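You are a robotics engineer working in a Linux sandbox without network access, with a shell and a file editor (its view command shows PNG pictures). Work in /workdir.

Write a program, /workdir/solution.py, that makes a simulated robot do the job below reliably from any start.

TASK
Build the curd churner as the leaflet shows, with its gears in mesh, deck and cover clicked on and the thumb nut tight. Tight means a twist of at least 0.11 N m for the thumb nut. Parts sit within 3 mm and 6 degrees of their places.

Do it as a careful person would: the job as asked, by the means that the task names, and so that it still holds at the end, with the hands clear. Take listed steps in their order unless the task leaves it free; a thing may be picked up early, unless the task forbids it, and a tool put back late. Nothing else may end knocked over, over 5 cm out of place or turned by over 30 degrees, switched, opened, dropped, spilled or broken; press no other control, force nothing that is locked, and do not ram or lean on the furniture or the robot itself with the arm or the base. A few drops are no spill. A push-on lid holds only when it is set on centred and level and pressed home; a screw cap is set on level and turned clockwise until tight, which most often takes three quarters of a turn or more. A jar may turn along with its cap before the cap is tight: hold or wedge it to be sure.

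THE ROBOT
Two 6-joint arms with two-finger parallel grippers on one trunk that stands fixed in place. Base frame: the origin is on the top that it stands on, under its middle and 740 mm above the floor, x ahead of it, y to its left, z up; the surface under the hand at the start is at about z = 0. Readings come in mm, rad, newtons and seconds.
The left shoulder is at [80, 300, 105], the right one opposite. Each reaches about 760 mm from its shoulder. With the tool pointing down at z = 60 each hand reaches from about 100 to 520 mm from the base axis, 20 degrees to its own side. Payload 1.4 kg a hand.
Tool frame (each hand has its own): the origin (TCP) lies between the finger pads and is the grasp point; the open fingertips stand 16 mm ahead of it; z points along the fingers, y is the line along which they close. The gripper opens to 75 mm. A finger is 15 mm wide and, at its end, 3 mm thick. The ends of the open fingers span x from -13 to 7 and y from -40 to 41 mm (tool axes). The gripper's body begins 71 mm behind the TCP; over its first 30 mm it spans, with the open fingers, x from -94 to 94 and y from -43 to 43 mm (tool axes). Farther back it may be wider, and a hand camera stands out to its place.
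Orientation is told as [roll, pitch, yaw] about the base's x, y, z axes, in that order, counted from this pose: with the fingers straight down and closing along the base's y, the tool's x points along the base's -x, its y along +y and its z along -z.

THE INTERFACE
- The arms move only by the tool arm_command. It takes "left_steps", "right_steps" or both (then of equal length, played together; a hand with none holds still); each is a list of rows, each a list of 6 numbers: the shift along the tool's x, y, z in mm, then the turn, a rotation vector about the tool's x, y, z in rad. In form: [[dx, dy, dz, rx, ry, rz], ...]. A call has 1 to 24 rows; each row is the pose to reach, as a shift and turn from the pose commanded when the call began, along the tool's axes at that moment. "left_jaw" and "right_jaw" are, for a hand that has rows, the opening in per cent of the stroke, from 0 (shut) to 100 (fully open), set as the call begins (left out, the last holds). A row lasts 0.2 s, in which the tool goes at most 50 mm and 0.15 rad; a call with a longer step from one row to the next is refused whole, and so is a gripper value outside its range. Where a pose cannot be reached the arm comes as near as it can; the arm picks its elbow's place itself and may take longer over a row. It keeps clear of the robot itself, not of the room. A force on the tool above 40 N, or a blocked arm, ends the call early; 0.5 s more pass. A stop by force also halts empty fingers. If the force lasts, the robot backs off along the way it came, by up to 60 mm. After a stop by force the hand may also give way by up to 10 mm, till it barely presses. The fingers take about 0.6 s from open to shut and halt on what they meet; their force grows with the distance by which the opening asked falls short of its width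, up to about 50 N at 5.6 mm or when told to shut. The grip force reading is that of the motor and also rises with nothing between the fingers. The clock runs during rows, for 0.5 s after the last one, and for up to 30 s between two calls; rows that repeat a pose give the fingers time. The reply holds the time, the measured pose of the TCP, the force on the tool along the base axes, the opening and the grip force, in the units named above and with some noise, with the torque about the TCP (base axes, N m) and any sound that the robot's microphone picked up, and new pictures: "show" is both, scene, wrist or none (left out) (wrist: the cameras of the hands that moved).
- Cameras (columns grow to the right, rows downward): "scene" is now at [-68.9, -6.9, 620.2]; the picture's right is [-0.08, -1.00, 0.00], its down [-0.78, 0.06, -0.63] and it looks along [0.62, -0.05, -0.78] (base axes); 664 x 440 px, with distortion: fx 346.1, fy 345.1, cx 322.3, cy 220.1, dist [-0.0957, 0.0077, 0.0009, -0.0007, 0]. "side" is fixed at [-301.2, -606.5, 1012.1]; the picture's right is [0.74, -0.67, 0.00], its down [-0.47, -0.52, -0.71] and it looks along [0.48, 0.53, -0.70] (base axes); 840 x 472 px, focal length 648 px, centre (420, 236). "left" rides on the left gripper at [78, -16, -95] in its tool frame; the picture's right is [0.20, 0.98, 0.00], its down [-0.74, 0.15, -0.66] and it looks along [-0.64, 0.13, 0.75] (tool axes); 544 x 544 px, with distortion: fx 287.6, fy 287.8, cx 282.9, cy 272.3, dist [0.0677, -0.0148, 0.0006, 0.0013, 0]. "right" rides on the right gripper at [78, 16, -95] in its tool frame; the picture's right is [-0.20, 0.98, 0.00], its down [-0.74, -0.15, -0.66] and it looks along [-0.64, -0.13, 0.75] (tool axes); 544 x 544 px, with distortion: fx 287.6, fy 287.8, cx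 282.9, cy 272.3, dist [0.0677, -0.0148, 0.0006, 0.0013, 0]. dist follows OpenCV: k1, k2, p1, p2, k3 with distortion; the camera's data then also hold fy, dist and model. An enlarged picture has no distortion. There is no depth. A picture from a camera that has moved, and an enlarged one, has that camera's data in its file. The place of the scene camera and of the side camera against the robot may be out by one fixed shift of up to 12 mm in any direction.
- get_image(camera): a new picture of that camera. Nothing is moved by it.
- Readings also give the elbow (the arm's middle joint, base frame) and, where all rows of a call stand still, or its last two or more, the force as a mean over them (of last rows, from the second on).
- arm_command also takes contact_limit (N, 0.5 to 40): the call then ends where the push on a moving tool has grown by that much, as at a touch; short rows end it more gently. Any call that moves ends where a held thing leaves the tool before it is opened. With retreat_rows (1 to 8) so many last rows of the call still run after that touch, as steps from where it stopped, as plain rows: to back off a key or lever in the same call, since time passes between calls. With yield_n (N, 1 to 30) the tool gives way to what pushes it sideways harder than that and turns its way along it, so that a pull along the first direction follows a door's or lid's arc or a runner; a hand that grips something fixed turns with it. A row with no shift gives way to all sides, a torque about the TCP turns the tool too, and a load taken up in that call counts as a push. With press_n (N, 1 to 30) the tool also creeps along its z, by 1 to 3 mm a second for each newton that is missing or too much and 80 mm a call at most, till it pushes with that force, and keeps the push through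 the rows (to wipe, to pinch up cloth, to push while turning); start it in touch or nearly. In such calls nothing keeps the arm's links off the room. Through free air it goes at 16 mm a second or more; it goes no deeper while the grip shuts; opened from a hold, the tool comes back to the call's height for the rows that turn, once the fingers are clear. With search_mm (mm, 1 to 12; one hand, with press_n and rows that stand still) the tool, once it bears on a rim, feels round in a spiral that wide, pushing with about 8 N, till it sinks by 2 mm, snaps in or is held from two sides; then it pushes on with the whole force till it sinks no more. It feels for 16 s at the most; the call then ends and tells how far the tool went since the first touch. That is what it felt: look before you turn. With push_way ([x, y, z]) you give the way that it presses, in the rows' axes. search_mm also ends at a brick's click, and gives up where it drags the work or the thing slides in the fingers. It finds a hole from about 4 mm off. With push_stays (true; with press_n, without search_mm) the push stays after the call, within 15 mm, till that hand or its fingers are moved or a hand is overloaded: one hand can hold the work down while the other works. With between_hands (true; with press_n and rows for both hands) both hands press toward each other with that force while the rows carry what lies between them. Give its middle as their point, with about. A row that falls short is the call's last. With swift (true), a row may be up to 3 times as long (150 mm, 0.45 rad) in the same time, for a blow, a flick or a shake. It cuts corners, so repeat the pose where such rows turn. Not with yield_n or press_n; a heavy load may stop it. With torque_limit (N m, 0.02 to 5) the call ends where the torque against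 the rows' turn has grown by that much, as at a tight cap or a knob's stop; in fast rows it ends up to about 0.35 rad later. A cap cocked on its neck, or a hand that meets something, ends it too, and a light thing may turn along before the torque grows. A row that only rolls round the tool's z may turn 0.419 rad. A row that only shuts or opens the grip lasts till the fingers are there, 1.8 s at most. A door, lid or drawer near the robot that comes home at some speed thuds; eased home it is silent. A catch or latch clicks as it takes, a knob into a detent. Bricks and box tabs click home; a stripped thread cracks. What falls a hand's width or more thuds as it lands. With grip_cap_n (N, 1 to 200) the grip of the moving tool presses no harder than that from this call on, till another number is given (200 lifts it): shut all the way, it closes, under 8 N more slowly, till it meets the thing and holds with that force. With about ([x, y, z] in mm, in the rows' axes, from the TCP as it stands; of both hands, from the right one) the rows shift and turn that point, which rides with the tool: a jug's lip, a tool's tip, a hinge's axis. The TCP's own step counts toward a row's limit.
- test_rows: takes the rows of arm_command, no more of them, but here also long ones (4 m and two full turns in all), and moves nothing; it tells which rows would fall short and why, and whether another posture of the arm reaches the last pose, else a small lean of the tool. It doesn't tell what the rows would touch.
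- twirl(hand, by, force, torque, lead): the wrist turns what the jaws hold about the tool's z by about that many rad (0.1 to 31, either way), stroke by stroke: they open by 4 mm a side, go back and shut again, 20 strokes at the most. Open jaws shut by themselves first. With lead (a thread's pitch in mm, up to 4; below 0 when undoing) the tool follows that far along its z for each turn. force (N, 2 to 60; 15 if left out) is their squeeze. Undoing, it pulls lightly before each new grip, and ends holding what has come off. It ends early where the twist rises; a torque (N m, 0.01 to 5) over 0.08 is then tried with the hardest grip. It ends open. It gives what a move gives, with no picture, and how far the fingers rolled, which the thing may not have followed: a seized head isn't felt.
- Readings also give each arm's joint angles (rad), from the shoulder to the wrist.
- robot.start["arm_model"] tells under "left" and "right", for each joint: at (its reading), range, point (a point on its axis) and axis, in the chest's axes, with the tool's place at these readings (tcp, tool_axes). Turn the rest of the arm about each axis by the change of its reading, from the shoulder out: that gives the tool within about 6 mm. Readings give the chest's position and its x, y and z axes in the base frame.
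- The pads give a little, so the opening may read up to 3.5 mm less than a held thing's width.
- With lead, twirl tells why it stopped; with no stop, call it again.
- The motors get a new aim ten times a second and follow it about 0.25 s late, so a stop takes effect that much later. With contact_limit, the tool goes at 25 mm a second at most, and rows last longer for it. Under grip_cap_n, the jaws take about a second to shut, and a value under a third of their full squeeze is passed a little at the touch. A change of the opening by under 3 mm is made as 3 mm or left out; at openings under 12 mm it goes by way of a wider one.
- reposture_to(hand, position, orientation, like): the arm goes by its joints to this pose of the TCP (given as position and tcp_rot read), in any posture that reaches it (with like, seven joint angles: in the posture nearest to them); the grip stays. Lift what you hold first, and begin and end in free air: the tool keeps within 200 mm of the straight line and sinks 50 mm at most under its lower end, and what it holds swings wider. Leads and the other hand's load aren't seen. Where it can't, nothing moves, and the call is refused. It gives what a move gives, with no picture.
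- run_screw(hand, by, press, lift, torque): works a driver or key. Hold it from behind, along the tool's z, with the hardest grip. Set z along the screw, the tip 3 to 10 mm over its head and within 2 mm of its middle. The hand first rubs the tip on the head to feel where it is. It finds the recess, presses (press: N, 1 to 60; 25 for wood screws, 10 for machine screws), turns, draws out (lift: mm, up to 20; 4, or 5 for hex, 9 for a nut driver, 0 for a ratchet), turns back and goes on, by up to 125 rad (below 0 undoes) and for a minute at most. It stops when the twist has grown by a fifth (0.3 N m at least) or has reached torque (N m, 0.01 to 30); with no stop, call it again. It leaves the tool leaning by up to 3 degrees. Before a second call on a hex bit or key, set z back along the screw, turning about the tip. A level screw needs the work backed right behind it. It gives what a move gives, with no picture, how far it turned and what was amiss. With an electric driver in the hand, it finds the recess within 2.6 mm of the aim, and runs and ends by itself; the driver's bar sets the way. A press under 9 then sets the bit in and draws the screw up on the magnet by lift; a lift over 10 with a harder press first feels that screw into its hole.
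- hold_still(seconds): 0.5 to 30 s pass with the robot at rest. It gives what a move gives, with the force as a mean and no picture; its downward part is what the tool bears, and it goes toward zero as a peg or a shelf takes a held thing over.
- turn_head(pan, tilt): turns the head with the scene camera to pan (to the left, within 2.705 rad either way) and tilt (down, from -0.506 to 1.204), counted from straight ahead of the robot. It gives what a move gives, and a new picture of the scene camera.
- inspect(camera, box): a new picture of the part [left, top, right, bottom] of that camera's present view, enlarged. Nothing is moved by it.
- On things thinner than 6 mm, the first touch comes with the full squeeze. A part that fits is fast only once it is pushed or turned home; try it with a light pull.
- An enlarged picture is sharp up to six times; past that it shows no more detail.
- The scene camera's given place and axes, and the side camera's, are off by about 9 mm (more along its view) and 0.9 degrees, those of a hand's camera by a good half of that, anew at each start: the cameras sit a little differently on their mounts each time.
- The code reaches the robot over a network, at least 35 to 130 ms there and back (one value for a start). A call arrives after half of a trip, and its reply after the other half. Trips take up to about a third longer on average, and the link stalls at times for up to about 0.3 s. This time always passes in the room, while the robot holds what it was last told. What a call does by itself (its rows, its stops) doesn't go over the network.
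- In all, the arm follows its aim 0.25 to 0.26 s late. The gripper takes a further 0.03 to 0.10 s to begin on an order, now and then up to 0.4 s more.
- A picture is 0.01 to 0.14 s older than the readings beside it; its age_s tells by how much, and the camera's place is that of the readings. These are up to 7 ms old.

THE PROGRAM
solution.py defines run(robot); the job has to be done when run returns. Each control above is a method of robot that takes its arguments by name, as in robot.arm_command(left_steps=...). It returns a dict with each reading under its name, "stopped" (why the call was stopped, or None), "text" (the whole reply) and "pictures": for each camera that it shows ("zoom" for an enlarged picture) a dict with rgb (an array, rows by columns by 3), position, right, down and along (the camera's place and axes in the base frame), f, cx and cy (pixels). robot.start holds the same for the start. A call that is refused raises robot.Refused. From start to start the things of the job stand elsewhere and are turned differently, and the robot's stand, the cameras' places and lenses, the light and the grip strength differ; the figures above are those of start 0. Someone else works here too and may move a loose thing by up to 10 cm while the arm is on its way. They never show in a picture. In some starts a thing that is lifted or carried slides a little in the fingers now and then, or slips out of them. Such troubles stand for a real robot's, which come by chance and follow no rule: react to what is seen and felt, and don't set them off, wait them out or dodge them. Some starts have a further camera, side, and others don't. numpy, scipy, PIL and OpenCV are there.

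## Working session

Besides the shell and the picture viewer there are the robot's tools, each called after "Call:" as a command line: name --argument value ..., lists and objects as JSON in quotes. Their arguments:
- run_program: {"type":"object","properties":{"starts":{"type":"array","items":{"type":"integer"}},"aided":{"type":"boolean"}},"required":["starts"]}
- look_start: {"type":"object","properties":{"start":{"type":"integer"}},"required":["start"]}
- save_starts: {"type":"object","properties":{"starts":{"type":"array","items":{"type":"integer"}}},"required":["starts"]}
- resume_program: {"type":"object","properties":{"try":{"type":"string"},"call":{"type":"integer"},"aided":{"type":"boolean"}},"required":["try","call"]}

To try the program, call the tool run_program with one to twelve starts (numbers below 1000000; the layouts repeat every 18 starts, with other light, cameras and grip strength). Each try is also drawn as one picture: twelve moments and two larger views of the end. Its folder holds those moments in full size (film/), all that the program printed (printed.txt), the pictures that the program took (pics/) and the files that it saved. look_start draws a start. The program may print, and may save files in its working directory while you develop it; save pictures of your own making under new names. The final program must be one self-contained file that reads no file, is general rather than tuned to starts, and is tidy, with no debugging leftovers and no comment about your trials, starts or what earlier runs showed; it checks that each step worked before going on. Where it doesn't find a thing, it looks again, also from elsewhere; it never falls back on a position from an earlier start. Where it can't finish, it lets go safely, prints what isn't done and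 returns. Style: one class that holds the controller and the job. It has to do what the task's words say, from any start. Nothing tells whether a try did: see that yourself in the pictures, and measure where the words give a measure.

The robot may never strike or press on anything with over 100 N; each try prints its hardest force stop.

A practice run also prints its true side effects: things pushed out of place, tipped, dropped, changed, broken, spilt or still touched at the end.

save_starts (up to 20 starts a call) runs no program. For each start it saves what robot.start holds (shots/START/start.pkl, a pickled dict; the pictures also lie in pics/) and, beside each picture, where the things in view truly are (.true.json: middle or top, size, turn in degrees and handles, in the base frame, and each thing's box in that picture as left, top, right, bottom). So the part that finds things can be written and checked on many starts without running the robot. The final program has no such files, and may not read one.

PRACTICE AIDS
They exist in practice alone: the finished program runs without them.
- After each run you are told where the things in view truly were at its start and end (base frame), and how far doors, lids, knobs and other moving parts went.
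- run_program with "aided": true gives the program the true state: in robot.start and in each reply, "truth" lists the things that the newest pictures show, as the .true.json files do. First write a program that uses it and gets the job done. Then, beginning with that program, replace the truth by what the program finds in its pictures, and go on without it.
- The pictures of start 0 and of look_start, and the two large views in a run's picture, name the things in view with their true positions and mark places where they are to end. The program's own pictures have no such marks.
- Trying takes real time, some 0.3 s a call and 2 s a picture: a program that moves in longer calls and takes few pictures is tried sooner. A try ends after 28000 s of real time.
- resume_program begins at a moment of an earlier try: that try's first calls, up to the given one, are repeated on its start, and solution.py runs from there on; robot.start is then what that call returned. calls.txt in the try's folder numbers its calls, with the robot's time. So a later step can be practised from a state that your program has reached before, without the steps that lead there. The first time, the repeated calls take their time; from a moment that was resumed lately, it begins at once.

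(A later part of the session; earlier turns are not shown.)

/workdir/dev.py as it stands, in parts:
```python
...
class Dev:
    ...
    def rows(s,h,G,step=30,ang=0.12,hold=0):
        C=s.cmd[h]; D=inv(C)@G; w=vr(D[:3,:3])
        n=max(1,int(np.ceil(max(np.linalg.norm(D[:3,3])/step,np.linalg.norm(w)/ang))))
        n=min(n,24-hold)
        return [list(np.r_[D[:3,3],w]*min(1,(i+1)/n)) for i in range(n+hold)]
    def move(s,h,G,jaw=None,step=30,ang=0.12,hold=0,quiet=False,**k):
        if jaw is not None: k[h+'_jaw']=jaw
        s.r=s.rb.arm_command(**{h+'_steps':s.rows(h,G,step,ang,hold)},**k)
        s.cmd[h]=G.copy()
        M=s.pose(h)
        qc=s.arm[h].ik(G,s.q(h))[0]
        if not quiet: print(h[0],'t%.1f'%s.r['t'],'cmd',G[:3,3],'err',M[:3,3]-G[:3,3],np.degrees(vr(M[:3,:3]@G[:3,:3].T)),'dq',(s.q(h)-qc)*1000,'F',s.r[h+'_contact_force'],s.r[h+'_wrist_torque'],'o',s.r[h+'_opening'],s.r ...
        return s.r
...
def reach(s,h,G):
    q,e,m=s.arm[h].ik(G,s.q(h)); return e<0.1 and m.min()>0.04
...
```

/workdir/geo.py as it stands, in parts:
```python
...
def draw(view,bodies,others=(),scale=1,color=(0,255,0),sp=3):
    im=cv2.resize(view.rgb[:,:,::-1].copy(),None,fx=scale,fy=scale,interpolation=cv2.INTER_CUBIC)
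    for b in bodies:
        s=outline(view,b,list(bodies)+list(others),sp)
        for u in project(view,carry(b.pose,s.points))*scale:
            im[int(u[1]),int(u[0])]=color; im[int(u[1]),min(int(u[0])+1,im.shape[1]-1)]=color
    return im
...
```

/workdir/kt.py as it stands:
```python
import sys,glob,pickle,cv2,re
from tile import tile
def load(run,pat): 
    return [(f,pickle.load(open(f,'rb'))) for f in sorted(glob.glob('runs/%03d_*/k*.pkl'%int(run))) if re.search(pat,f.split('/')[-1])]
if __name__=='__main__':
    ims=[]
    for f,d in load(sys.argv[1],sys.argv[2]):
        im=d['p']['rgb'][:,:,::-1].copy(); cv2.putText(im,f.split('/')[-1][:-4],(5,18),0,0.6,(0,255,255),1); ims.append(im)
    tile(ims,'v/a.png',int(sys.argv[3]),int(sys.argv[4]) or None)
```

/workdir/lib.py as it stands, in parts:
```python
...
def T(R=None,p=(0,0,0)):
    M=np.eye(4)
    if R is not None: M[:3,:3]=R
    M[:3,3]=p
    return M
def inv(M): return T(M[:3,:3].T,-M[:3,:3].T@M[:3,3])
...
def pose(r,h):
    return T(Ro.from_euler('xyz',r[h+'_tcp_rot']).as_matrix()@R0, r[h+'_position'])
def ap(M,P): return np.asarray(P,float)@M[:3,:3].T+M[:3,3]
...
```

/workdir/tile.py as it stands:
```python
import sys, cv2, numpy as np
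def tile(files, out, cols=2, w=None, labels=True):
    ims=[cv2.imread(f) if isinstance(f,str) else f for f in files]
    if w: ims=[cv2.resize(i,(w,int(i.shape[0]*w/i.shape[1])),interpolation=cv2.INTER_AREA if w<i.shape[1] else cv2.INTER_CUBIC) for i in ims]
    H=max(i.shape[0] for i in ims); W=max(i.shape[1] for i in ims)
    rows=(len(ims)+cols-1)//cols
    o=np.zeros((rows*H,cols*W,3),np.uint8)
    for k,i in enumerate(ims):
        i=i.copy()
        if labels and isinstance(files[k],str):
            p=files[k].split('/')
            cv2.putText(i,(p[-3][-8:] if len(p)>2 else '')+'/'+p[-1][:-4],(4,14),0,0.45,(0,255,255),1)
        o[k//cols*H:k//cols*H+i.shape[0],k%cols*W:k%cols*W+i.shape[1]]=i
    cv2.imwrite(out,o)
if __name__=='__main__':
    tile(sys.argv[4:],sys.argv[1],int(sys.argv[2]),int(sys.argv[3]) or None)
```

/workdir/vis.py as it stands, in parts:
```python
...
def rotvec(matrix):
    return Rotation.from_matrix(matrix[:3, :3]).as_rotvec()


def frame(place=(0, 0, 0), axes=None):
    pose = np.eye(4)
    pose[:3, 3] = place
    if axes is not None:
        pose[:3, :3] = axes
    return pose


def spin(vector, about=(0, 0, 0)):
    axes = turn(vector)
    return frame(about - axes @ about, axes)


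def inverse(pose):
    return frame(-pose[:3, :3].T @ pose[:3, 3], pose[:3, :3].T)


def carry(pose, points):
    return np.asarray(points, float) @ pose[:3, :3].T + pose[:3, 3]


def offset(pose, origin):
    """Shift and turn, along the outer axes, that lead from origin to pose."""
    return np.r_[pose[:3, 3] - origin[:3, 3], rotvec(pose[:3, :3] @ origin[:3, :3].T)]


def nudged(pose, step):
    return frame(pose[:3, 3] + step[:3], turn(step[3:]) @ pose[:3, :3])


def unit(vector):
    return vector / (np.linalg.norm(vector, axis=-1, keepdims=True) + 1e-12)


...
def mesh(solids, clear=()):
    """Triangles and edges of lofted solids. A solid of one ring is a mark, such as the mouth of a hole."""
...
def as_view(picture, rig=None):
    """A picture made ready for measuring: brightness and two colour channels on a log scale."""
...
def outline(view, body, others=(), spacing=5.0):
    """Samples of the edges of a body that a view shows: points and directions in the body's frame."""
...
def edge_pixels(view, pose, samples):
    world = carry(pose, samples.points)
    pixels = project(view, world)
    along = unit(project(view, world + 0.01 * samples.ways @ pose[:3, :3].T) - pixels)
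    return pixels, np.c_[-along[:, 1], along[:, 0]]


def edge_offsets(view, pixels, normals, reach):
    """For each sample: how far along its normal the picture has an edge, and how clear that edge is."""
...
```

View /workdir/v/a.png

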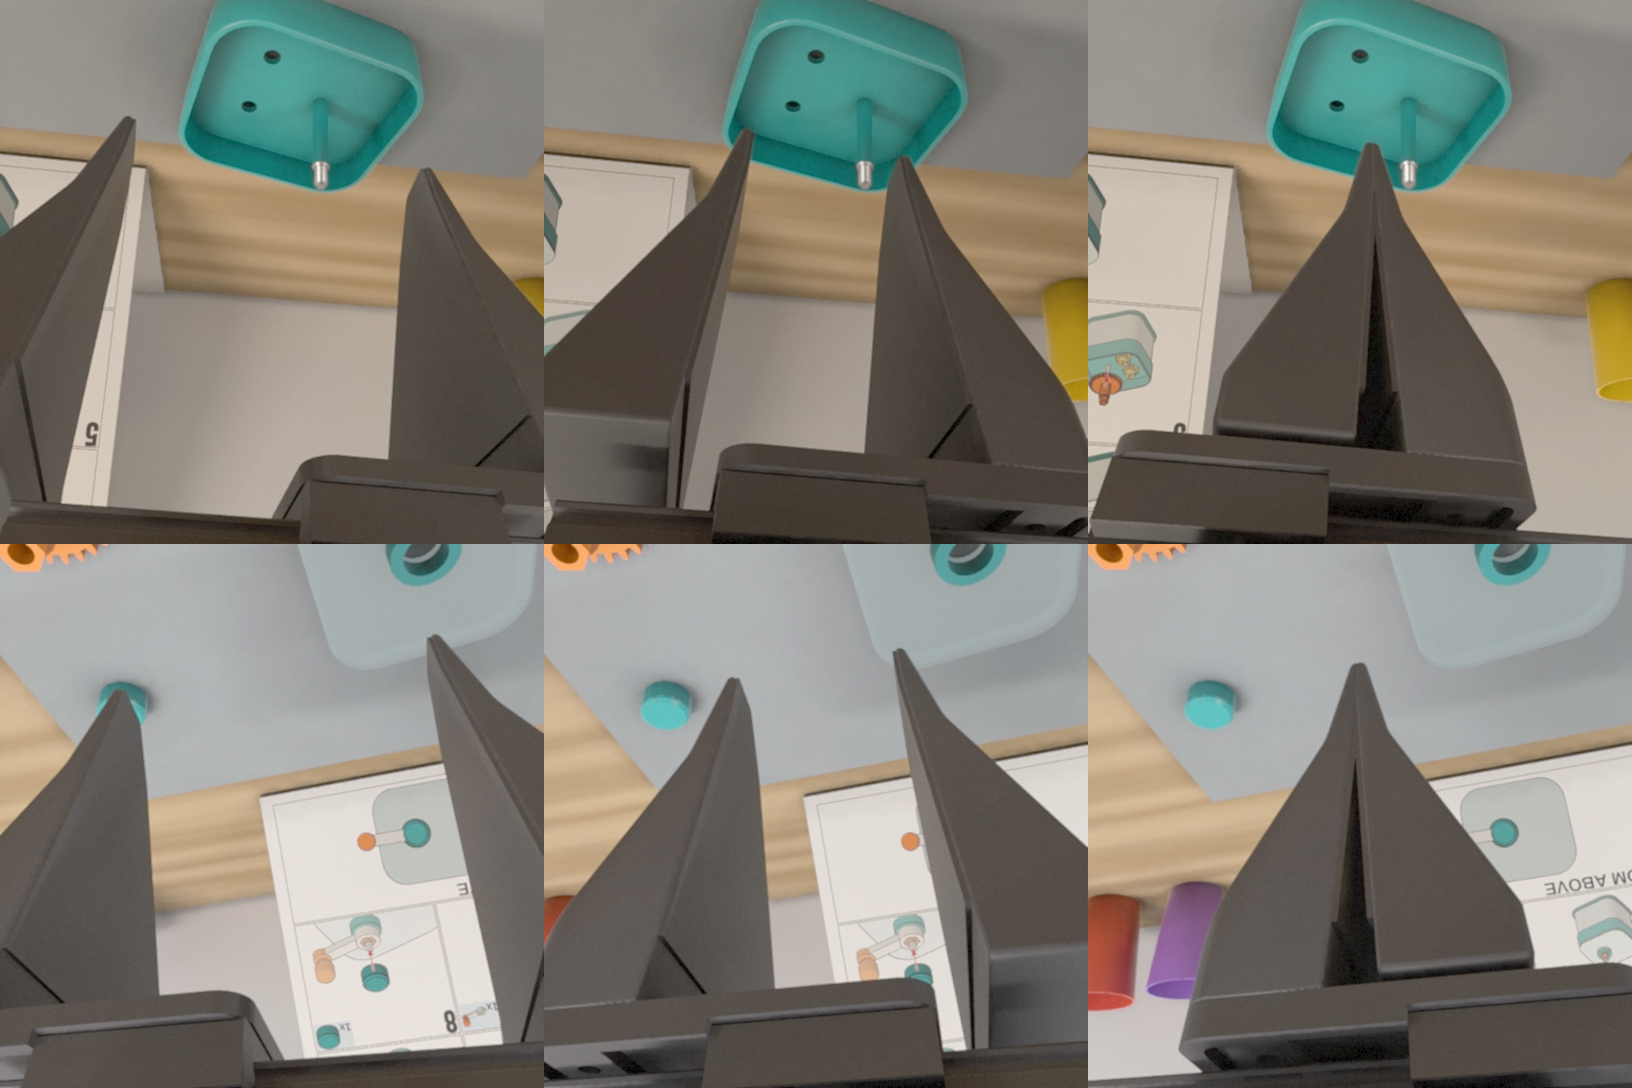

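```bash
cd /workdir; cat > kin.py <<'E'
from vis import *

JOINTS = [0, 1, 3, 4, 5, 6]
ZEROS, BASE, MOUNT, PLAY, FLEX, LOCAL = (slice(first, first + 6) for first in range(0, 36, 6))
ERROR_SIZES = np.r_[0.02, 0.02, 0.02, 0.04, 0.04, 0.05,
                    10, 10, 4, 0.015, 0.015, 0.001,
                    4, 4, 4, 0.008, 0.008, 0.008,
                    0.003, 0.0005, 0.0005, 0.001, 0.001, 0.001,
                    0.002, 0.002, 0.002, 0.012, 0.012, 0.012,
                    0.0015, 0.0015, 0.0015, 0.002, 0.002, 0.002]


def new_arm(start, hand):
    """An arm's geometry, with the estimate of how it differs from its readings."""
    model, chest = start['arm_model'][hand], np.array(start['chest position'])
    left, _, right = np.linalg.svd(np.array(model['tool_axes']).T)
    arm = Record(hand=hand, at=np.array(model['at'])[JOINTS], limits=np.array(model['range'])[JOINTS].T,
                 points=np.array(model['point'])[JOINTS] + chest, axes=unit(np.array(model['axis'])[JOINTS]),
                 tool=frame(model['tcp'] + chest, left @ right),
                 errors=np.zeros(len(ERROR_SIZES)), doubt=np.diag(ERROR_SIZES ** 2), ways=np.zeros(6))
    across, ahead, roll = arm.axes[1], unit(np.cross(arm.axes[5], arm.axes[1])), arm.axes[5]
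    wrist = arm.points[5] + roll * ((arm.points[4] - arm.points[5]) @ roll)
    arm.wrist = carry(inverse(arm.tool), wrist)
    arm.lengths = np.linalg.norm(np.cross(np.diff([*arm.points[1:4], wrist], axis=0), across), axis=1)
    arm.shoulder = np.array([np.linalg.norm((arm.points[1] - arm.points[0])[:2]), arm.points[1, 2]])
    ahead *= np.sign(ahead @ np.cross(across, Z))
    arm.signs = np.sign((arm.axes * [Z, across, across, across, ahead, arm.tool[:3, 2]]).sum(1))
    arm.zeros = arm.at - arm.signs * link_angles(arm, arm.tool)
    return arm


def link_angles(arm, tools):
    """The angles between the links that bring the tool to the given poses; nan where they are out of reach."""
    wrist = tools[..., :3, :3] @ arm.wrist + tools[..., :3, 3] - [*arm.points[0, :2], arm.shoulder[1]]
    out, along, back = unit(wrist * [1, 1, 0]), tools[..., :3, 2], -tools[..., :3, 0]
    across = np.cross(Z, out)
    ahead = unit(np.cross(along, across))
    link = np.cross(across, ahead)
    upper, fore, last = arm.lengths
    span = wrist - arm.shoulder[0] * out - last * link
    length = np.linalg.norm(span, axis=-1)

    def angle(one, other, axis):
        return np.arctan2((np.cross(one, other) * axis).sum(-1), (one * other).sum(-1))

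    with np.errstate(invalid='ignore'):
        rise = np.arccos((length ** 2 + upper ** 2 - fore ** 2) / (2 * length * upper))
        fall = np.arccos((length ** 2 + fore ** 2 - upper ** 2) / (2 * length * fore))
    slope = angle(out, span, across)
    return np.stack([angle(X, out, Z), slope - rise, rise + fall, angle(out, ahead, across) - slope - fall,
                     angle(link, along, ahead), angle(ahead, back, along)], -1)


def joints_for(arm, tools):
    return arm.zeros + arm.signs * link_angles(arm, tools)


def chain(arm, joints):
    """The tool's pose at these joint angles, and a point on each joint's axis with its direction."""
    pose, points, axes = np.eye(4), [], []
    for point, axis, angle in zip(arm.points, arm.axes, joints - arm.at):
        points.append(carry(pose, point))
        axes.append(pose[:3, :3] @ axis)
        pose = pose @ spin(axis * angle, point)
    return pose @ arm.tool, np.array(points), np.array(axes)


def weight_torques(arm, joints):
    """Roughly what each joint bears of the arm's weight, in N m."""
    tool, points, axes = chain(arm, joints)
    masses = np.array([0, 1.2, 1.0, 0.4, 0.4, 0.7])
    middles = np.array([points[0], points[1:3].mean(0), points[2:4].mean(0), *points[4:], carry(tool, [-40, 0, -90])])
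    return np.array([masses[joint:] @ np.cross(middles[joint:] - points[joint], -9.81e-3 * Z) @ axes[joint]
                     for joint in range(6)])


def joint_errors(arm, joints, ways):
    errors = arm.errors
    return errors[ZEROS] + errors[PLAY] * ways + errors[FLEX] * weight_torques(arm, joints) + errors[LOCAL]


def base_shift(arm):
    return frame(arm.errors[BASE][:3]) @ spin(arm.errors[BASE][3:], arm.points[0])


def true_tool(arm, joints):
    return base_shift(arm) @ chain(arm, joints + joint_errors(arm, joints, arm.ways))[0]


def true_mount(arm):
    return nudged(arm.mount, arm.errors[MOUNT])


def readings_for(arm, tools, near):
    """The joint readings at which the tool truly has these poses, with the errors as they are near a posture."""
    return joints_for(arm, inverse(base_shift(arm)) @ tools) - joint_errors(arm, near, arm.ways)


def camera_slopes(arm, joints):
    """The hand camera's true pose, and how it changes with each of the arm's errors."""
    tool, points, axes = chain(arm, joints + joint_errors(arm, joints, arm.ways))
    camera = tool @ true_mount(arm)
    by_joint = np.r_[np.cross(axes, camera[:3, 3] - points).T, axes.T]
    by_base = np.eye(6)
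    by_base[:3, 3:] = np.cross(np.eye(3), camera[:3, 3] - points[0]).T
    slopes = np.c_[by_joint, by_base, np.kron(np.eye(2), tool[:3, :3]), by_joint * arm.ways,
                   by_joint * weight_torques(arm, joints), by_joint]
    return base_shift(arm) @ camera, slopes


def learn(arm, slopes, change, doubt):
    """Take in that a quantity with these slopes was found changed by so much, with so much doubt left."""
    before = slopes @ arm.doubt @ slopes.T
    gain = arm.doubt @ slopes.T @ np.linalg.inv(before)
    arm.errors = arm.errors + gain @ change
    arm.doubt = arm.doubt + gain @ (doubt - before) @ gain.T


def forget(arm, travel):
    """What was learnt about one posture fades as the joints travel (rad)."""
    kept = np.ones(len(ERROR_SIZES))
    kept[LOCAL] = np.exp(-travel / 0.6)
    arm.errors = arm.errors * kept
    arm.doubt = arm.doubt * np.outer(kept, kept) + np.diag((1 - kept ** 2) * ERROR_SIZES ** 2)
E
cat > t1.py <<'E'
from geo import *
from kin import *
import lib
st=pickle.load(open('shots/0/start.pkl','rb')); out=pickle.load(open('v/cal6.pkl','rb'))
rng=np.random.default_rng(0); AR={}
for h in('left','right'):
    A=new_arm(st,h); print(A.wrist,A.lengths,A.shoulder,A.signs,A.zeros)
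    e=[]
    for _ in range(200):
        q=rng.uniform([-1.5,-.3,.8,-1,.5,-2],[1.5,1,2.5,1.5,2.6,2]); G=chain(A,q)[0]; e.append(offset(chain(A,joints_for(A,G))[0],G))
    print(np.nanmedian(np.abs(e),0)*1000,np.nanpercentile(np.abs(e),90,axis=0)*1000)
    v=as_view(st['pictures'][h]); A.mount=inverse(lib.pose(st,h))@v.read; print(A.mount)
    qp=A.at; E=[]
    for o in out:
        if o['h']!=h: continue
        q=np.array(o['r'][h+'_joint angles'])[JOINTS]; A.ways=np.where(np.abs(q-qp)>.002,np.sign(q-qp),A.ways); forget(A,np.linalg.norm(q-qp)); qp=q
        if o['a']<.42: continue
        C,S=camera_slopes(A,q); d=offset(o['true'],C); P=S@A.doubt@S.T; Rm=o['doubt']*4
        post=np.linalg.inv(np.linalg.inv(P)+np.linalg.inv(Rm)); chi=d@np.linalg.solve(P+Rm,d)
        tip=carry(inverse(true_mount(A)),[0,0,20]); E.append((np.linalg.norm(carry(o['true'],tip)-carry(C,tip)),chi))
        if chi<200: learn(A,S,post@np.linalg.solve(Rm,d),post)
    print(np.array(E).T.round(1)); print((A.errors/ERROR_SIZES).reshape(6,6)); print(A.errors[MOUNT],np.sqrt(np.diag(A.doubt))[MOUNT]); AR[h]=A
pickle.dump(AR,open('v/arms6.pkl','wb'))
E
python t1.py
```

```text
[ -43.97    0.07 -166.38] [264.02 252.25  73.99] [ 20. 105.] [-1.  1.  1.  1.  1. -1.] [0.   1.57 0.24 1.33 1.57 0.  ]
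[15.63 15.19 24.28  0.05  0.05  0.06] [43.15 43.85 51.7   0.1   0.09  0.14]
[[  0.2   -0.74  -0.64  77.31]
 [  0.98   0.15   0.13 -16.1 ]
 [  0.    -0.66   0.75 -95.72]
 [  0.     0.     0.     1.  ]]
[[11.6  6.9  2.5  0.9  1.2  5.5  1.6  0.8  1.1  2.   1.2  1.1  0.9  3.   0.8  1.8  8.3  1.3  1.3  1.7  1.2  1.1  1.4  1.5  0.6  0.9  0.8  0.7  2.1  1.9  1.2  0.9  0.3
   0.6  0.9  1.7  0.9  0.6  1.   0.8  0.9  1.3  0.9  0.7  0.7  0.8]
 [ 2.7  7.1  2.2  4.8  1.2 58.  12.2  3.2  3.8  7.9  8.2  5.5  9.7 14.7 18.   8.4 60.8  2.8  5.9 14.2  4.7  6.1 10.3  7.4  5.4  1.9  3.1  1.2  7.  24.2  6.3  9.1  2.5
  12.5 14.4 30.1  5.9  1.5 19.2  2.3  2.  20.4  4.1  1.8  6.6  3. ]]
[[-0.2   0.11 -0.51 -0.79 -0.33 -1.58]
 [-0.54 -0.29  0.19  0.02 -1.27  0.01]
 [ 0.9  -0.27 -0.95 -0.6   0.57  0.42]
 [-0.51 -1.26 -0.65 -0.2  -0.61 -0.61]
 [ 0.    0.68  1.84  0.05  1.55 -0.05]
 [-0.06 -1.47 -1.61  2.2  -1.08 -0.97]]
[ 3.61 -1.09 -3.81 -0.    0.    0.  ] [0.27 0.96 0.51 0.   0.   0.01]
[ -43.95    0.   -166.32] [263.99 252.34  74.07] [ 20. 105.] [ 1.  1.  1.  1. -1.  1.] [-0.    1.57  0.24  1.33  1.57 -0.  ]
[33.64 28.48 50.76  0.04  0.04  0.06] [ 95.73  96.45 103.25   0.08   0.09   0.12]
[[ -0.2   -0.74  -0.64  78.88]
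 [  0.98  -0.15  -0.13  15.22]
 [ -0.    -0.66   0.75 -94.32]
 [  0.     0.     0.     1.  ]]
[[ 7.   3.5  2.8  2.5  1.3  1.8  0.3  1.5  0.5  1.   0.4  1.4  0.7  0.9  0.5  1.4  1.2  0.7  0.9  1.3  0.2  0.4  0.7  1.3  0.4  1.5  0.9  1.8  0.3  1.   1.   1.1  0.8
   0.2  0.6  0.7  0.2  0.4  0.3  0.5  0.2  0.5  0.6  0.5  0.7]
 [ 0.7  3.9  1.8  3.   1.6  3.2  2.4  1.7  1.   2.3  0.3  3.1  1.   1.5  1.3  5.2  5.9  6.   3.   8.9  0.9  0.9  2.7  6.8  3.8 11.3  6.2 10.2 20.8 35.2 28.1 24.9 29.1
   3.  12.5 19.5  4.8  5.4  2.7  3.6  4.   5.   6.9 17.6 24.4]]
[[-0.69  0.33 -0.44 -0.25 -1.2  -0.1 ]
 [-0.29 -0.4  -0.16 -0.11 -0.97 -0.03]
 [-1.31  0.3  -0.17  0.46 -0.65 -0.12]
 [-0.52 -0.28 -1.37 -0.53 -0.89  0.05]
 [ 0.    0.17  0.21  0.59  0.81  0.06]
 [-0.09  0.19 -2.1   1.41 -0.57 -0.19]]
[-5.23  1.19 -0.7   0.   -0.01 -0.  ] [0.25 0.92 0.48 0.   0.   0.01]
```

```bash
cd /workdir; cat > f2.py <<'E'
from geo import *
from kin import *
import lib,sys
AR=pickle.load(open('v/arms6.pkl','rb'))
p=dict(zt=15.5,nt=3,ft=-2,ot=1.5, z1=8,n1=4,f1=-8,o1=3, z2=-8,n2=6,f2=-20,o2=6, z3=-45,n3=10,f3=-55,o3=22,i3=3,g2=0,g3=0,g1=0,gt=0)
def fing(p,op):
    S=[]
    for s in(1,-1):
        R=[]
        for z,n,f,i,o,g in((p['z3'],p['n3'],p['f3'],p['i3'],p['o3'],p['g3']),(p['z2'],p['n2'],p['f2'],0,p['o2'],p['g2']),(p['z1'],p['n1'],p['f1'],0,p['o1'],p['g1']),(p['zt'],p['nt'],p['ft'],0,p['ot'],p['gt'])):
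            r=np.array([[n,op/2+i,z],[n+g,op/2+o,z],[f,op/2+o,z],[f,op/2+i,z]],float)
            R.append(r if s>0 else (r*[1,-1,1])[::-1])
        S.append(R)
    return mesh(S)
V=[]
for h in('left','right'):
    A=AR[h]; rig=Record(pose=true_mount(A),guess=true_mount(A),info=np.linalg.inv(A.doubt[MOUNT,MOUNT]*2))
    for f,d in load(6,h+'_own')[:3]:
        v=as_view(d['p'],rig); v.op=d['r'][h+'_opening']; V.append(v)
PS=pickle.load(open('v/B0.pkl','rb'))
for f,d in load(6,'fing'):
    v=as_view(d['p']); A=AR['left']; G=true_tool(A,np.array(d['r']['left_joint angles'])[JOINTS])
    v.rig.pose=inverse(G)@nudged(v.rig.pose,np.array([-1.84,-4.11,18.23,-0.5/57,-0.37/57,1.34/57])); v.op=d['r']['left_opening']; v.scene=True; V.append(v)
def show(p,V,out,cols,w):
    ims=[]
    for v in V:
        u=Record(**vars(v)); u.rgb=(255*(v.rgb/255)**.6).astype(np.uint8)
        im=draw(u,[Record(shape=fing(p,v.op),pose=np.eye(4))],sp=3,scale=1.5 if hasattr(v,'scene') else 1)
        ims.append(im[:544,200:744] if hasattr(v,'scene') else im)
    tile(ims,out,cols,w)
if __name__=='__main__':
    show(p,[V[i] for i in (0,2,3,5,6,7,10,11)],'v/a.png',4,460)
E
python f2.py; python - <<'E'
import sys; sys.path.insert(0,'/workdir')
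from geo import *
import lib
for s in range(6):
    st=pickle.load(open('/workdir/shots/%d/start.pkl'%s,'rb'))
    print([ (inverse(lib.pose(st,h))@as_view(st['pictures'][h]).read)[:3,3] for h in('left','right')], st['pictures']['left']['f'],st['pictures']['scene']['f'],st['pictures']['scene']['position'],st['head pan, tilt'])
E
```

```text
[array([ 77.31, -16.1 , -95.72]), array([ 78.88,  15.22, -94.32])] 287.6 346.1 [-68.9  -6.9 620.2] [-0.075, 0.894]
[array([ 77.87, -16.05, -95.8 ]), array([ 76.73,  15.67, -94.7 ])] 287.6 328.7 [-70.8   1.9 617.6] [0.023, 0.923]
[array([ 78.17, -16.15, -95.77]), array([ 77.57,  17.15, -94.28])] 287.6 388.9 [-84.    7.5 604.7] [0.098, 1.079]
[array([ 77.78, -16.62, -95.98]), array([ 79.05,  16.98, -94.01])] 287.6 372.9 [-75.6   1.6 612.3] [0.019, 0.983]
[array([ 70.89, -14.61, -87.59]), array([ 76.8 ,  16.31, -94.17])] 287.6 329.2 [-91.7  13.7 599.4] [0.197, 1.15]
[array([ 77.57, -16.09, -95.77]), array([ 76.81,  15.3 , -93.99])] 287.6 378.5 [-76.9  -2.1 611.1] [-0.024, 0.998]
```

View /workdir/v/a.png

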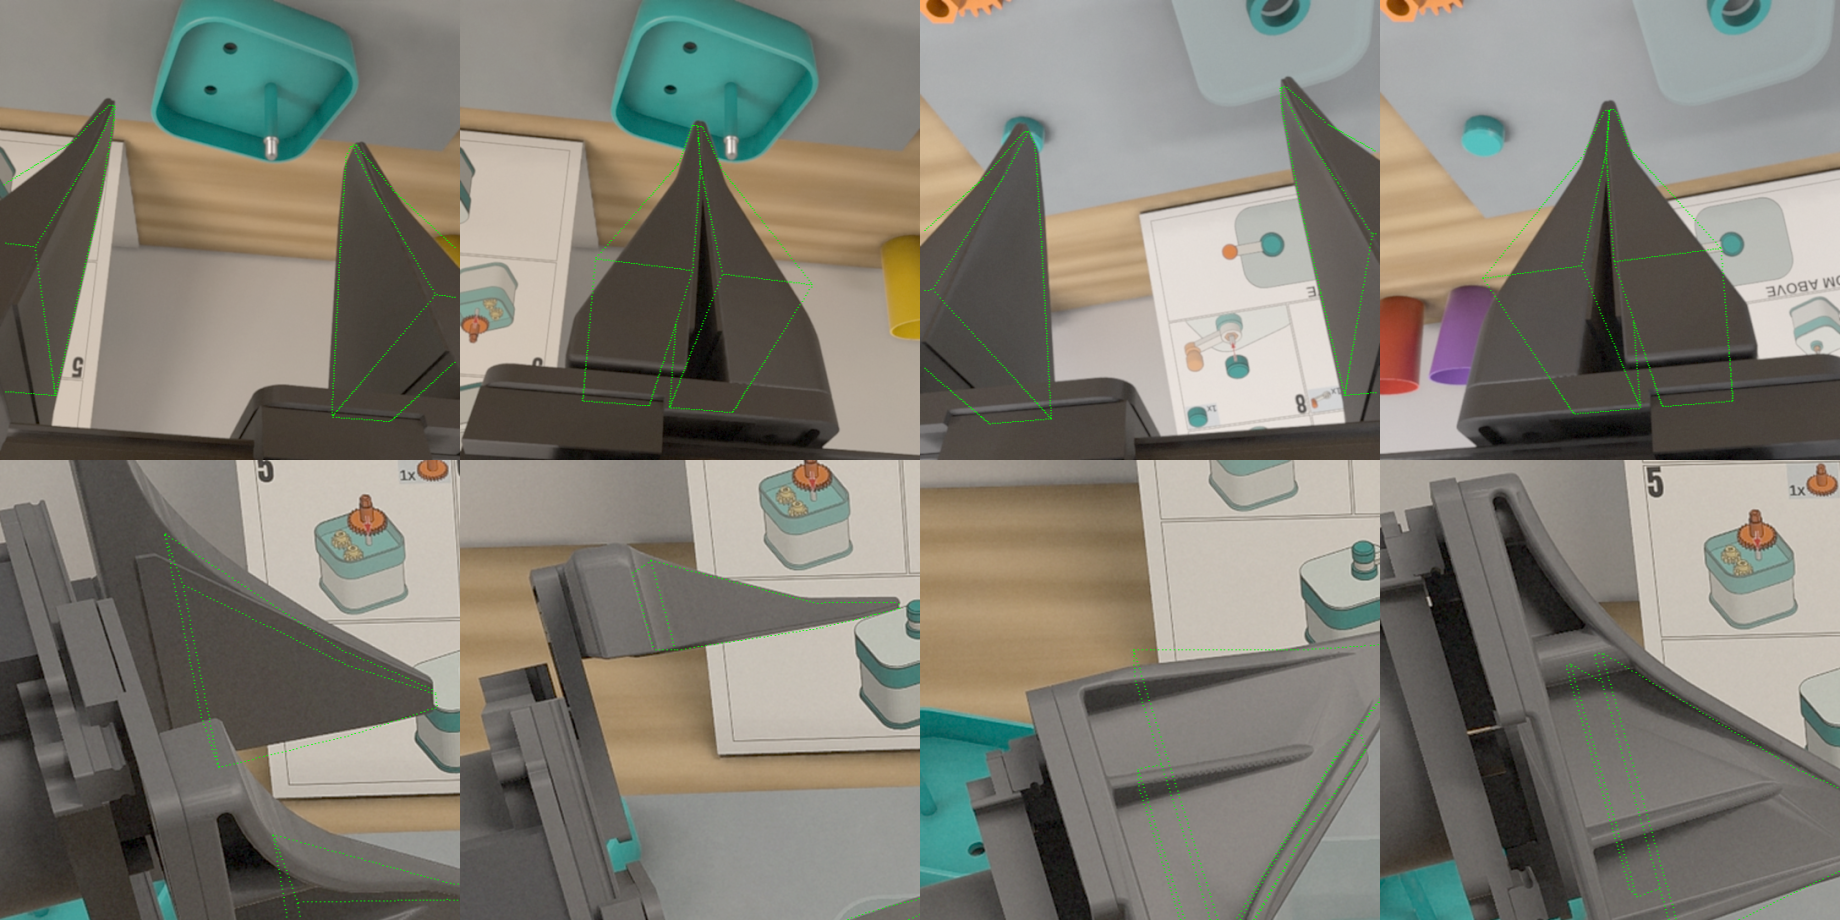

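```bash
cd /workdir; cat > f3.py <<'E'
from f2 import *
p.update(z3=-45,o3=17,n3=6,n2=4,n1=3,nt=3,o2=5,z2=-4,f2=-17,ot=2,ft=-3)
keys=[k for k in p if k not in('z3','g1','g2','g3','gt')]
p0=dict(p)
VV=V[:6]+[V[i] for i in (6,7,8,9,11,13)]
rigs=list({id(v.rig):v.rig for v in VV}.values())
for r in rigs:
    if r.info is None: r.info=np.diag([1/1.5**2]*3+[1/.008**2]*3); r.guess=r.pose.copy(); r.scene=True
# unknowns: shape, then per rig a nudge of the finger body in the tool frame
B={id(r):np.eye(4) for r in rigs}
for reach in (14,10,8,6,5,4,3,3,2,2,1.5,1.5,1.2,1.2):
    N=len(keys)+6*len(rigs); H=np.zeros((N,N)); g=np.zeros(N); res=[]
    for v in VV:
        sh=fing(p,v.op); dV=[(fing({**p,k:p[k]+.01},v.op).points-sh.points)/.01 for k in keys]
        b=Record(shape=sh,pose=B[id(v.rig)]); s=outline(v,b,(),3); m=s.rim&(s.points[:,2]>p['z3']+3)
        if v.op<1: m&=np.abs(s.points[:,1])>.3
        s=Record(**{k:x[m] for k,x in vars(s).items()})
        px,n=edge_pixels(v,b.pose,s); d,w=edge_offsets(v,px,n,reach)
        W=carry(b.pose,s.points); L=carry(inverse(v.rig.pose),W)
        G=(v.f/L[:,2:]*np.c_[n,-(n*L[:,:2]).sum(1)/L[:,2]])@v.rig.pose[:3,:3].T
        Jm=np.zeros((len(d),N)); i=len(keys)+6*[id(r) for r in rigs].index(id(v.rig)); Jm[:,i:i+6]=np.c_[G,np.cross(W-b.pose[:3,3],G)]
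        for j,dv in enumerate(dV): Jm[:,j]=(G*(dv[s.ends[:,0]]*(1-s.part[:,None])+dv[s.ends[:,1]]*s.part[:,None])).sum(1)
        w=w/(1+(d/(.7*reach))**2)**2; res.append(np.median(np.abs(d))); H+=Jm.T@(Jm*w[:,None]); g+=Jm.T@(w*d)
    for k,r in enumerate(rigs):
        i=len(keys)+6*k
        if hasattr(r,'scene'): I=r.info
        else:
            c=r.pose[:3,3]; Tm=np.eye(6); Tm[:3,3:]=np.cross(np.eye(3),c).T; I=Tm.T@r.info@Tm
        H[i:i+6,i:i+6]+=I; g[i:i+6]-=I@offset(B[id(r)],np.eye(4))
    for j,k in enumerate(keys): H[j,j]+=1/3**2; g[j]-=(p[k]-p0[k])/3**2
    x=np.linalg.solve(H,g)
    for j,k in enumerate(keys): p[k]+=x[j]
    for k,r in enumerate(rigs): B[id(r)]=nudged(B[id(r)],x[len(keys)+6*k:][:6])
print(fmt(p)); print(np.array(res))
for r in rigs: print(offset(B[id(r)],np.eye(4))*[1,1,1,57,57,57]); r.pose=inverse(B[id(r)])@r.pose
pickle.dump(p,open('v/finger.pkl','wb'))
show(p,[V[i] for i in (0,2,3,5,6,7,8,11)],'v/a.png',4,460)
for s in range(18):
    st=pickle.load(open('/workdir/shots/%d/start.pkl'%s,'rb'))
    print(*[ (inverse(lib.pose(st,h))@as_view(st['pictures'][h]).read)[:3,3].round(0) for h in('left','right')],end='; ')
for h in ('left','right'): print(np.ptp([(inverse(lib.pose(d['r'],h))@as_view(d['p']).read)[:3,3] for f,d in load(6,h+'_cal')],axis=0))
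E
python f3.py
```

```text
zt=15.17 nt=6.13 ft=-4.88 ot=2.58 z1=3.73 n1=6.90 f1=-15.31 o1=3.99 z2=-12.37 n2=7.04 f2=-25.79 o2=6.65 z3=-45.00 n3=7.39 f3=-54.27 o3=19.92 i3=1.99 g2=0.00 g3=0.00 g1=0.00 gt=0.00
[0.26 0.52 0.84 0.29 0.34 0.92 0.84 0.35 0.59 0.69 0.25 0.69]
[-0.11  0.43 -1.13  0.05  0.04  0.86]
[-0.04  0.22  0.23 -0.02  0.01 -0.21]
[-1.37  0.13 -0.4  -0.6  -0.73  0.16]
[-1.45  0.29  2.7  -0.52  0.58 -0.89]
[-0.99  0.7   2.59  0.27  1.71 -0.1 ]
[-0.47 -0.43 -0.81  0.01 -0.96 -0.16]
[-0.03 -0.51  0.8   0.2   0.16 -0.29]
[ 0.21  1.04 -2.26 -0.6  -0.83  0.24]
[ 77. -16. -96.] [ 79.  15. -94.]; [ 78. -16. -96.] [ 77.  16. -95.]; [ 78. -16. -96.] [ 78.  17. -94.]; [ 78. -17. -96.] [ 79.  17. -94.]; [ 71. -15. -88.] [ 77.  16. -94.]; [ 78. -16. -96.] [ 77.  15. -94.]; [ 78. -16. -96.] [ 78.  17. -94.]; [ 78. -16. -96.] [ 77.  15. -94.]; [ 78. -16. -96.] [ 78.  17. -94.]; [ 77. -17. -96.] [ 79.  17. -94.]; [ 78. -16. -96.] [ 77.  16. -95.]; [ 77. -16. -96.] [ 77.  15. -93.]; [ 78. -17. -95.] [ 79.  16. -94.]; [ 78. -17. -95.] [ 79.  16. -94.]; [ 78. -17. -96.] [ 79.  17. -94.]; [ 78. -16. -95.] [ 78.  15. -94.]; [ 78. -16. -95.] [ 79.  15. -94.]; [ 78. -16. -96.] [ 77.  16. -94.]; [0.57 1.02 0.54]
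[1.47 2.05 1.55]
```

View /workdir/v/a.png

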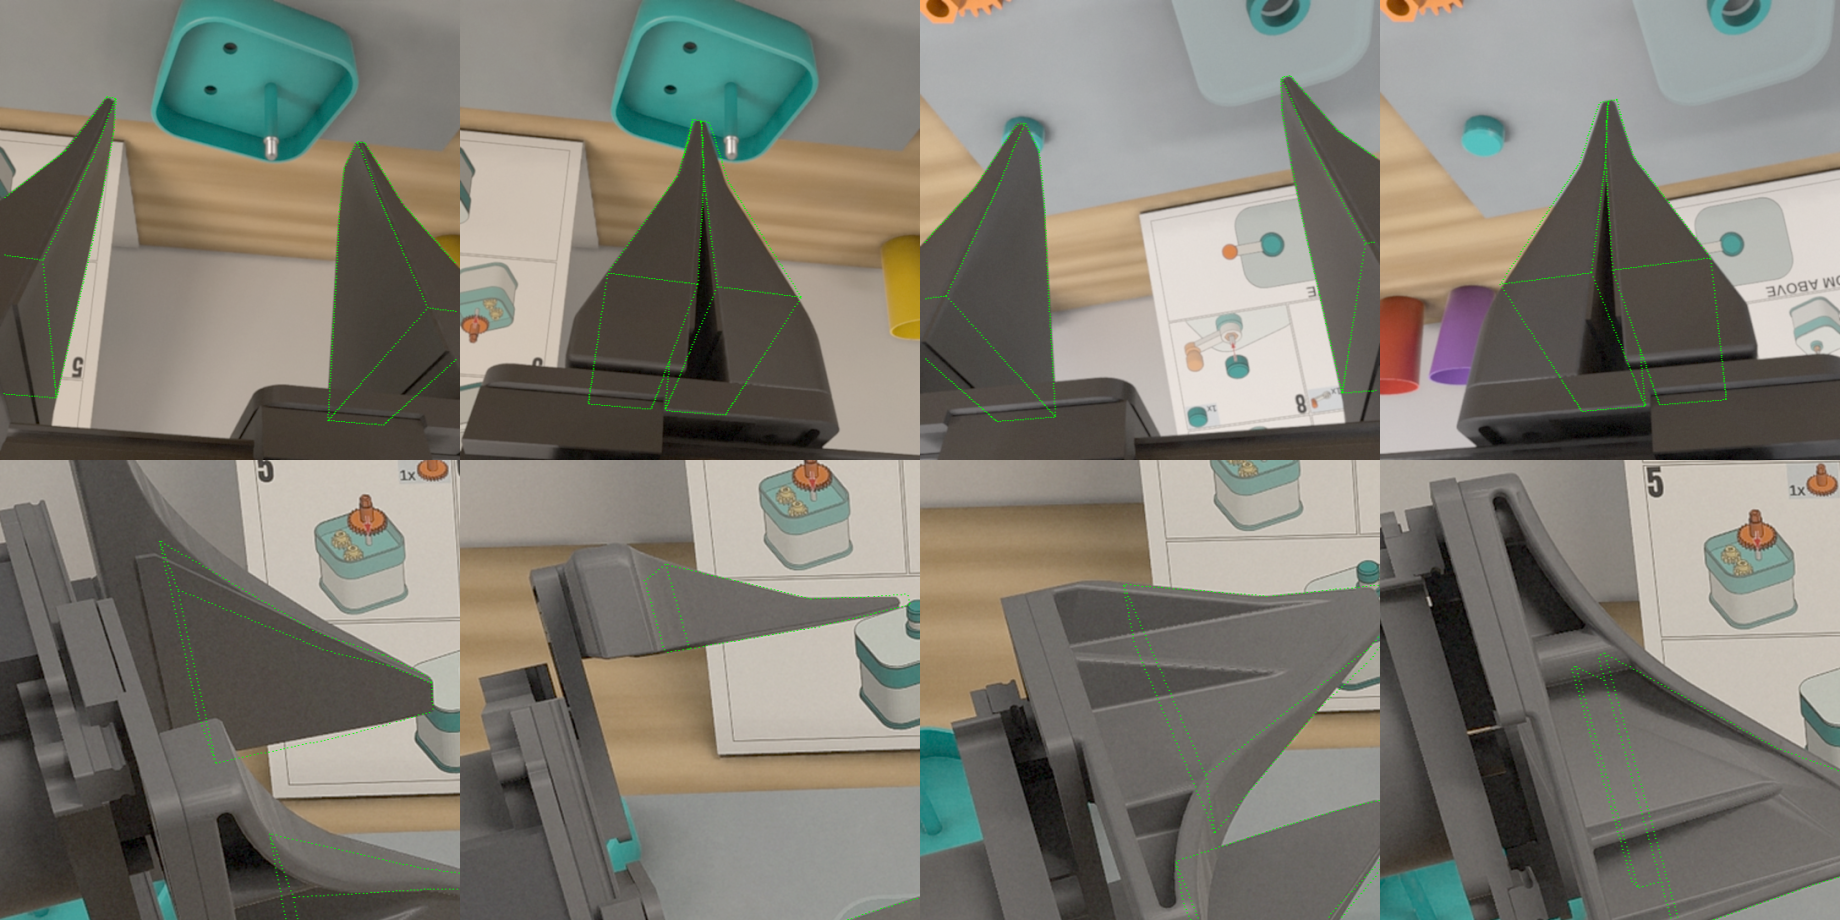

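```bash
cd /workdir
cat > solution.py <<'E'
import sys,os,time,pickle; sys.path.insert(0,'/workdir')
from kin import *
import lib
np.set_printoptions(precision=1,suppress=True,linewidth=170)
def run(robot):
    h='left'; A=pickle.load(open('/workdir/v/arms6.pkl','rb'))[h]; S=Record(r=robot.start,cmd=lib.pose(robot.start,h)); S.qc=joints_for(A,S.cmd); log=[]
    def q(): return np.array(S.r[h+'_joint angles'])[JOINTS]
    def go(qc,tag='',hold=0,n=None,**k):
        n=n or int(np.clip(np.ceil(np.abs(qc-S.qc).max()/.05),1,24-hold)); rows=[]
        for i in range(n+hold):
            D=inverse(S.cmd)@chain(A,S.qc+(qc-S.qc)*min(1,(i+1)/n))[0]; rows.append(list(np.r_[D[:3,3],rotvec(D)]))
        S.r=robot.arm_command(**{h+'_steps':rows},**k); S.qc=qc.copy(); S.cmd=chain(A,qc)[0]
        log.append(dict(tag=tag,qc=qc.copy(),q=q(),F=np.r_[S.r[h+'_contact_force'],S.r[h+'_wrist_torque']],stop=S.r['stopped'],t=S.r['t']))
    def des(G): return readings_for(A,G,q())
    for k,G in enumerate([lib.tool([380,200,150],0,.2),lib.tool([345,50,130],-.7,.25),lib.tool([230,190,130],-.9,0)]):
        q0=des(G); go(q0,'big',left_jaw=0); go(q0,'hold',hold=5)
        for d in list(range(4,25,4))+list(range(20,-25,-4))+list(range(-20,25,4)): go(q0+d*.001,'st%d'%k)
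    K=np.array([80,80,80,10,10,10.])
    G=lib.tool([400,150,60],-.4,.18); go(des(G)); G[2,3]=9+15; q0=des(G); go(q0,'touch',n=8)
    def press(q0,F,at=(0,0,15),K=K):
        Mx,P,Ax=chain(A,q0); return q0+np.cross(Ax,carry(Mx,at)-P)@F/1000/K
    for f in (0,3,6,10,15,20,25,30,20,10,0): go(press(q0,-f*Z),'p%d'%f,hold=3); print(f,(log[-1]['qc']-q())*1000,log[-1]['F'],chain(A,q())[0][:3,3],S.r['stopped'])
    for j in range(6):
        for d in (.03,-.03):
            go(press(q0,-20*Z)+d*np.eye(6)[j]*(1 if j<3 else 2),'pj',hold=3)
    go(q0); G[2,3]=50; go(des(G),'up')
    G[2,3]=10; go(des(G),'lim',n=8,contact_limit=6); print(S.r['text'][:700]); print((S.qc-q())*1000)
    S.r=robot.arm_command(left_steps=[[0,0,-10,0,0,0],[0,0,-20,0,0,0]]); print(S.r[h+'_position'])
    G[2,3]=60; qc=des(G); Mx=chain(A,qc)[0]; t=S.r['t']
    S.r=robot.reposture_to(hand=h,position=list(Mx[:3,3]),orientation=list(Rotation.from_matrix(Mx[:3,:3]@lib.R0).as_euler('xyz'))); print(S.r['text'][:300],S.r['t']-t); print((qc-q())*1000); S.qc=qc; S.cmd=Mx
    for d in (20,-20): go(qc+d*.001); print((S.qc-q())*1000)
    G=lib.tool([345,125,110],-.7,.2); go(des(G)); G[2,3]=75; go(des(G))
    for y in (105,95,90,85,80,75):
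        G[1,3]=y; go(des(G),hold=2); print(y,true_tool(A,q())[:3,3],log[-1]['F'],S.r['stopped'])
    G[1,3]=125; go(des(G))
    pickle.dump(log,open('log.pkl','wb'))
E
```

```text
(no output)
```

Call:
run_program --starts '[0]'

```text
start 0: the program ran to its end; ended at 145 s after 137 calls; force stops 0; side effects: none; picture: runs/007_start0/film.png
truly, at the start (base frame, mm): churner beater middle [257.0, 190.0, 51.0], turned 103.0 degrees; small gear middle [216.0, -131.0, 14.0], turned -146.0 degrees; churner beater middle [276.0, 260.0, 51.0], turned 71.0 degrees; small gear middle [210.0, -4.0, 9.0], turned -151.0 degrees; big gear middle [308.0, -275.0, 32.0], turned -134.0 degrees; churner crank middle [295.0, 344.0, 24.0], turned 93.0 degrees; gear deck middle [464.0, 263.0, 43.0], turned 75.0 degrees; gear cover middle [378.0, -132.0, 18.0], turned -174.0 degrees; thumb nut middle [423.0, -295.0, 17.0], turned -177.0 degrees; churner jar middle [345.0, 40.0, 44.0], turned -90.0 degrees; churner work board middle [375.0, 40.0, 12.0], turned -90.0 degrees; purple stock tumbler middle [680.0, -425.0, 45.0], turned 90.0 degrees; blue stock tumbler middle [585.0, 575.0, 45.0], turned 90.0 degrees; churner leaflet middle [652.0, -38.0, 133.0], turned -90.0 degrees; red stock tumbler middle [675.0, -510.0, 45.0], turned 90.0 degrees; yellow stock tumbler middle [685.0, 505.0, 45.0], turned 90.0 degrees
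truly, at the end (base frame, mm): churner beater middle [257.0, 190.0, 51.0], turned 103.0 degrees; small gear middle [215.0, -131.0, 13.0], turned -146.0 degrees; churner beater middle [276.0, 260.0, 51.0], turned 71.0 degrees; small gear middle [210.0, -4.0, 9.0], turned -151.0 degrees; big gear middle [308.0, -275.0, 32.0], turned -134.0 degrees; churner crank middle [295.0, 344.0, 24.0], turned 93.0 degrees; gear deck middle [464.0, 263.0, 43.0], turned 75.0 degrees; gear cover middle [378.0, -132.0, 18.0], turned -174.0 degrees; thumb nut middle [423.0, -295.0, 17.0], turned -177.0 degrees; churner jar middle [345.0, 31.0, 44.0], turned -91.0 degrees; churner work board middle [375.0, 40.0, 12.0], turned -90.0 degrees; purple stock tumbler middle [680.0, -425.0, 45.0], turned 90.0 degrees; churner leaflet middle [652.0, -38.0, 133.0], turned -90.0 degrees; red stock tumbler middle [675.0, -510.0, 45.0], turned 90.0 degrees
 18.8 11.1 -6.1 -4.3  5.2] [ 2.1 -1.   4.8  0.1 -0.  -0.1] [400.8 152.6  24.9] None
6 [-2.  30.  20.  -7.3 -1.6  5.1] [ 0.3 -1.2  8.4  0.1  0.  -0.1] [400.5 152.3  24.2] None
10 [ -2.   47.7  31.8 -10.   -0.7   5. ] [-1.9  0.6  9.4  0.1 -0.1 -0. ] [400.3 152.4  24.2] None
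15 [ -2.   68.8  46.6 -12.2  -1.5   4.9] [-1.4  0.1 14.4  0.1 -0.1 -0. ] [400.4 152.8  23.8] None
20 [ -2.   90.9  61.4 -14.3  -0.4   4.8] [-4.6  0.4 17.4  0.1 -0.1 -0. ] [400.4 152.8  23.8] None
25 [ -2.  111.   76.2 -18.4   0.7   4.6] [-1.8  0.  23.6  0.  -0.1 -0.1] [399.8 153.   23.2] None
30 [ -2.  126.2  86.  -22.6   1.9   4.5] [ 1.8 -1.4 27.9  0.1 -0.  -0.1] [397.3 154.1  19.6] None
20 [ -2.   84.9  66.4 -21.3   1.6   4.8] [-2.8  0.9 19.4  0.  -0.1 -0.1] [399.7 152.7  23. ] None
10 [ -2.   42.7  38.8 -17.   -0.7   5. ] [-2.6  0.8  9.8  0.1 -0.1  0. ] [400.4 152.4  24.1] None
0 [ -2.    0.5  16.3 -14.8  -3.    3.3] [-4.4  1.7 -1.3 -0.  -0.  -0.1] [402.1 151.6  26.5] None
t: 130.2
left_position: [400.8, 151.0, 25.7]
left_tcp_rot: [-0.014, -0.155, -0.324]
left_contact_force: [-7.0, 3.1, -2.7]
left_wrist_torque: [-0.08, -0.11, -0.05]
left_opening: 0.0
left_grasp_force: 37.7
left_joint angles: [0.403, 0.456, 0.0, 1.646, 0.883, 1.569, 0.077]
left_elbow: [185.1, 247.0, 342.1]
right_position: [397.0, -295.5, 118.9]
right_tcp_rot: [0.005, 0.035, -0.002]
right_contact_force: [-0.1, -0.6, 0.6]
right_wrist_torque: [-0.01, 0.04, 0.05]
right_opening: 75.0
right_grasp_force: 0.0
right_joint angles: [0.009, 0.463, 0.0, 1.285, 1.429, 1.566, 0.01]
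right_elbow: [198.1, -299.0, 340.9]
left joints allow a turn about the tool's z of: [2.269, -1.92]
chest position: [0.0, 0.2, 105
[  0.3  20.6  40.4 -57.9   8.9   5.5]
[395.8, 153.8, 36.5]
t: 132.1
left_position: [398.7, 152.5, 50.7]
left_tcp_rot: [-0.012, -0.134, -0.325]
left_contact_force: [0.3, -0.1, -2.6]
left_wrist_torque: [-0.03, -0.05, -0.04]
left_opening: 0.0
left_grasp_force: 37.3
left_joint angles: [0.401, 0.442, 0.0, 1.566, 0.998, 1.569, 0.075]
left_elbow: [182.0, 248.1, 34 0.799999999999983
[  1.3 -15.1 -11.9   9.3   8.7   6.6]
[3.3 3.9 7.1 6.3 5.7 5.6]
[ -1.7 -26.1  -6.9  -2.7  -8.3  -1.4]
105 [343.1 106.1  75.8] [-3.   4.4 -1.2  0.   0.  -0. ] None
95 [343.4 104.1  76. ] [-2.4  5.2 -0.1 -0.1  0.  -0. ] None
90 [344.4 101.2  77. ] [-2.2  3.8 -0.4 -0.   0.   0. ] None
85 [344.3  98.5  78.3] [-3.   6.4 -0.8 -0.  -0.  -0.1] None
80 [344.2  95.   78.8] [-3.1  6.2 -0.8  0.   0.   0. ] None
75 [344.   93.1  78.8] [-2.7  6.1  0.3  0.1  0.  -0. ] None
```

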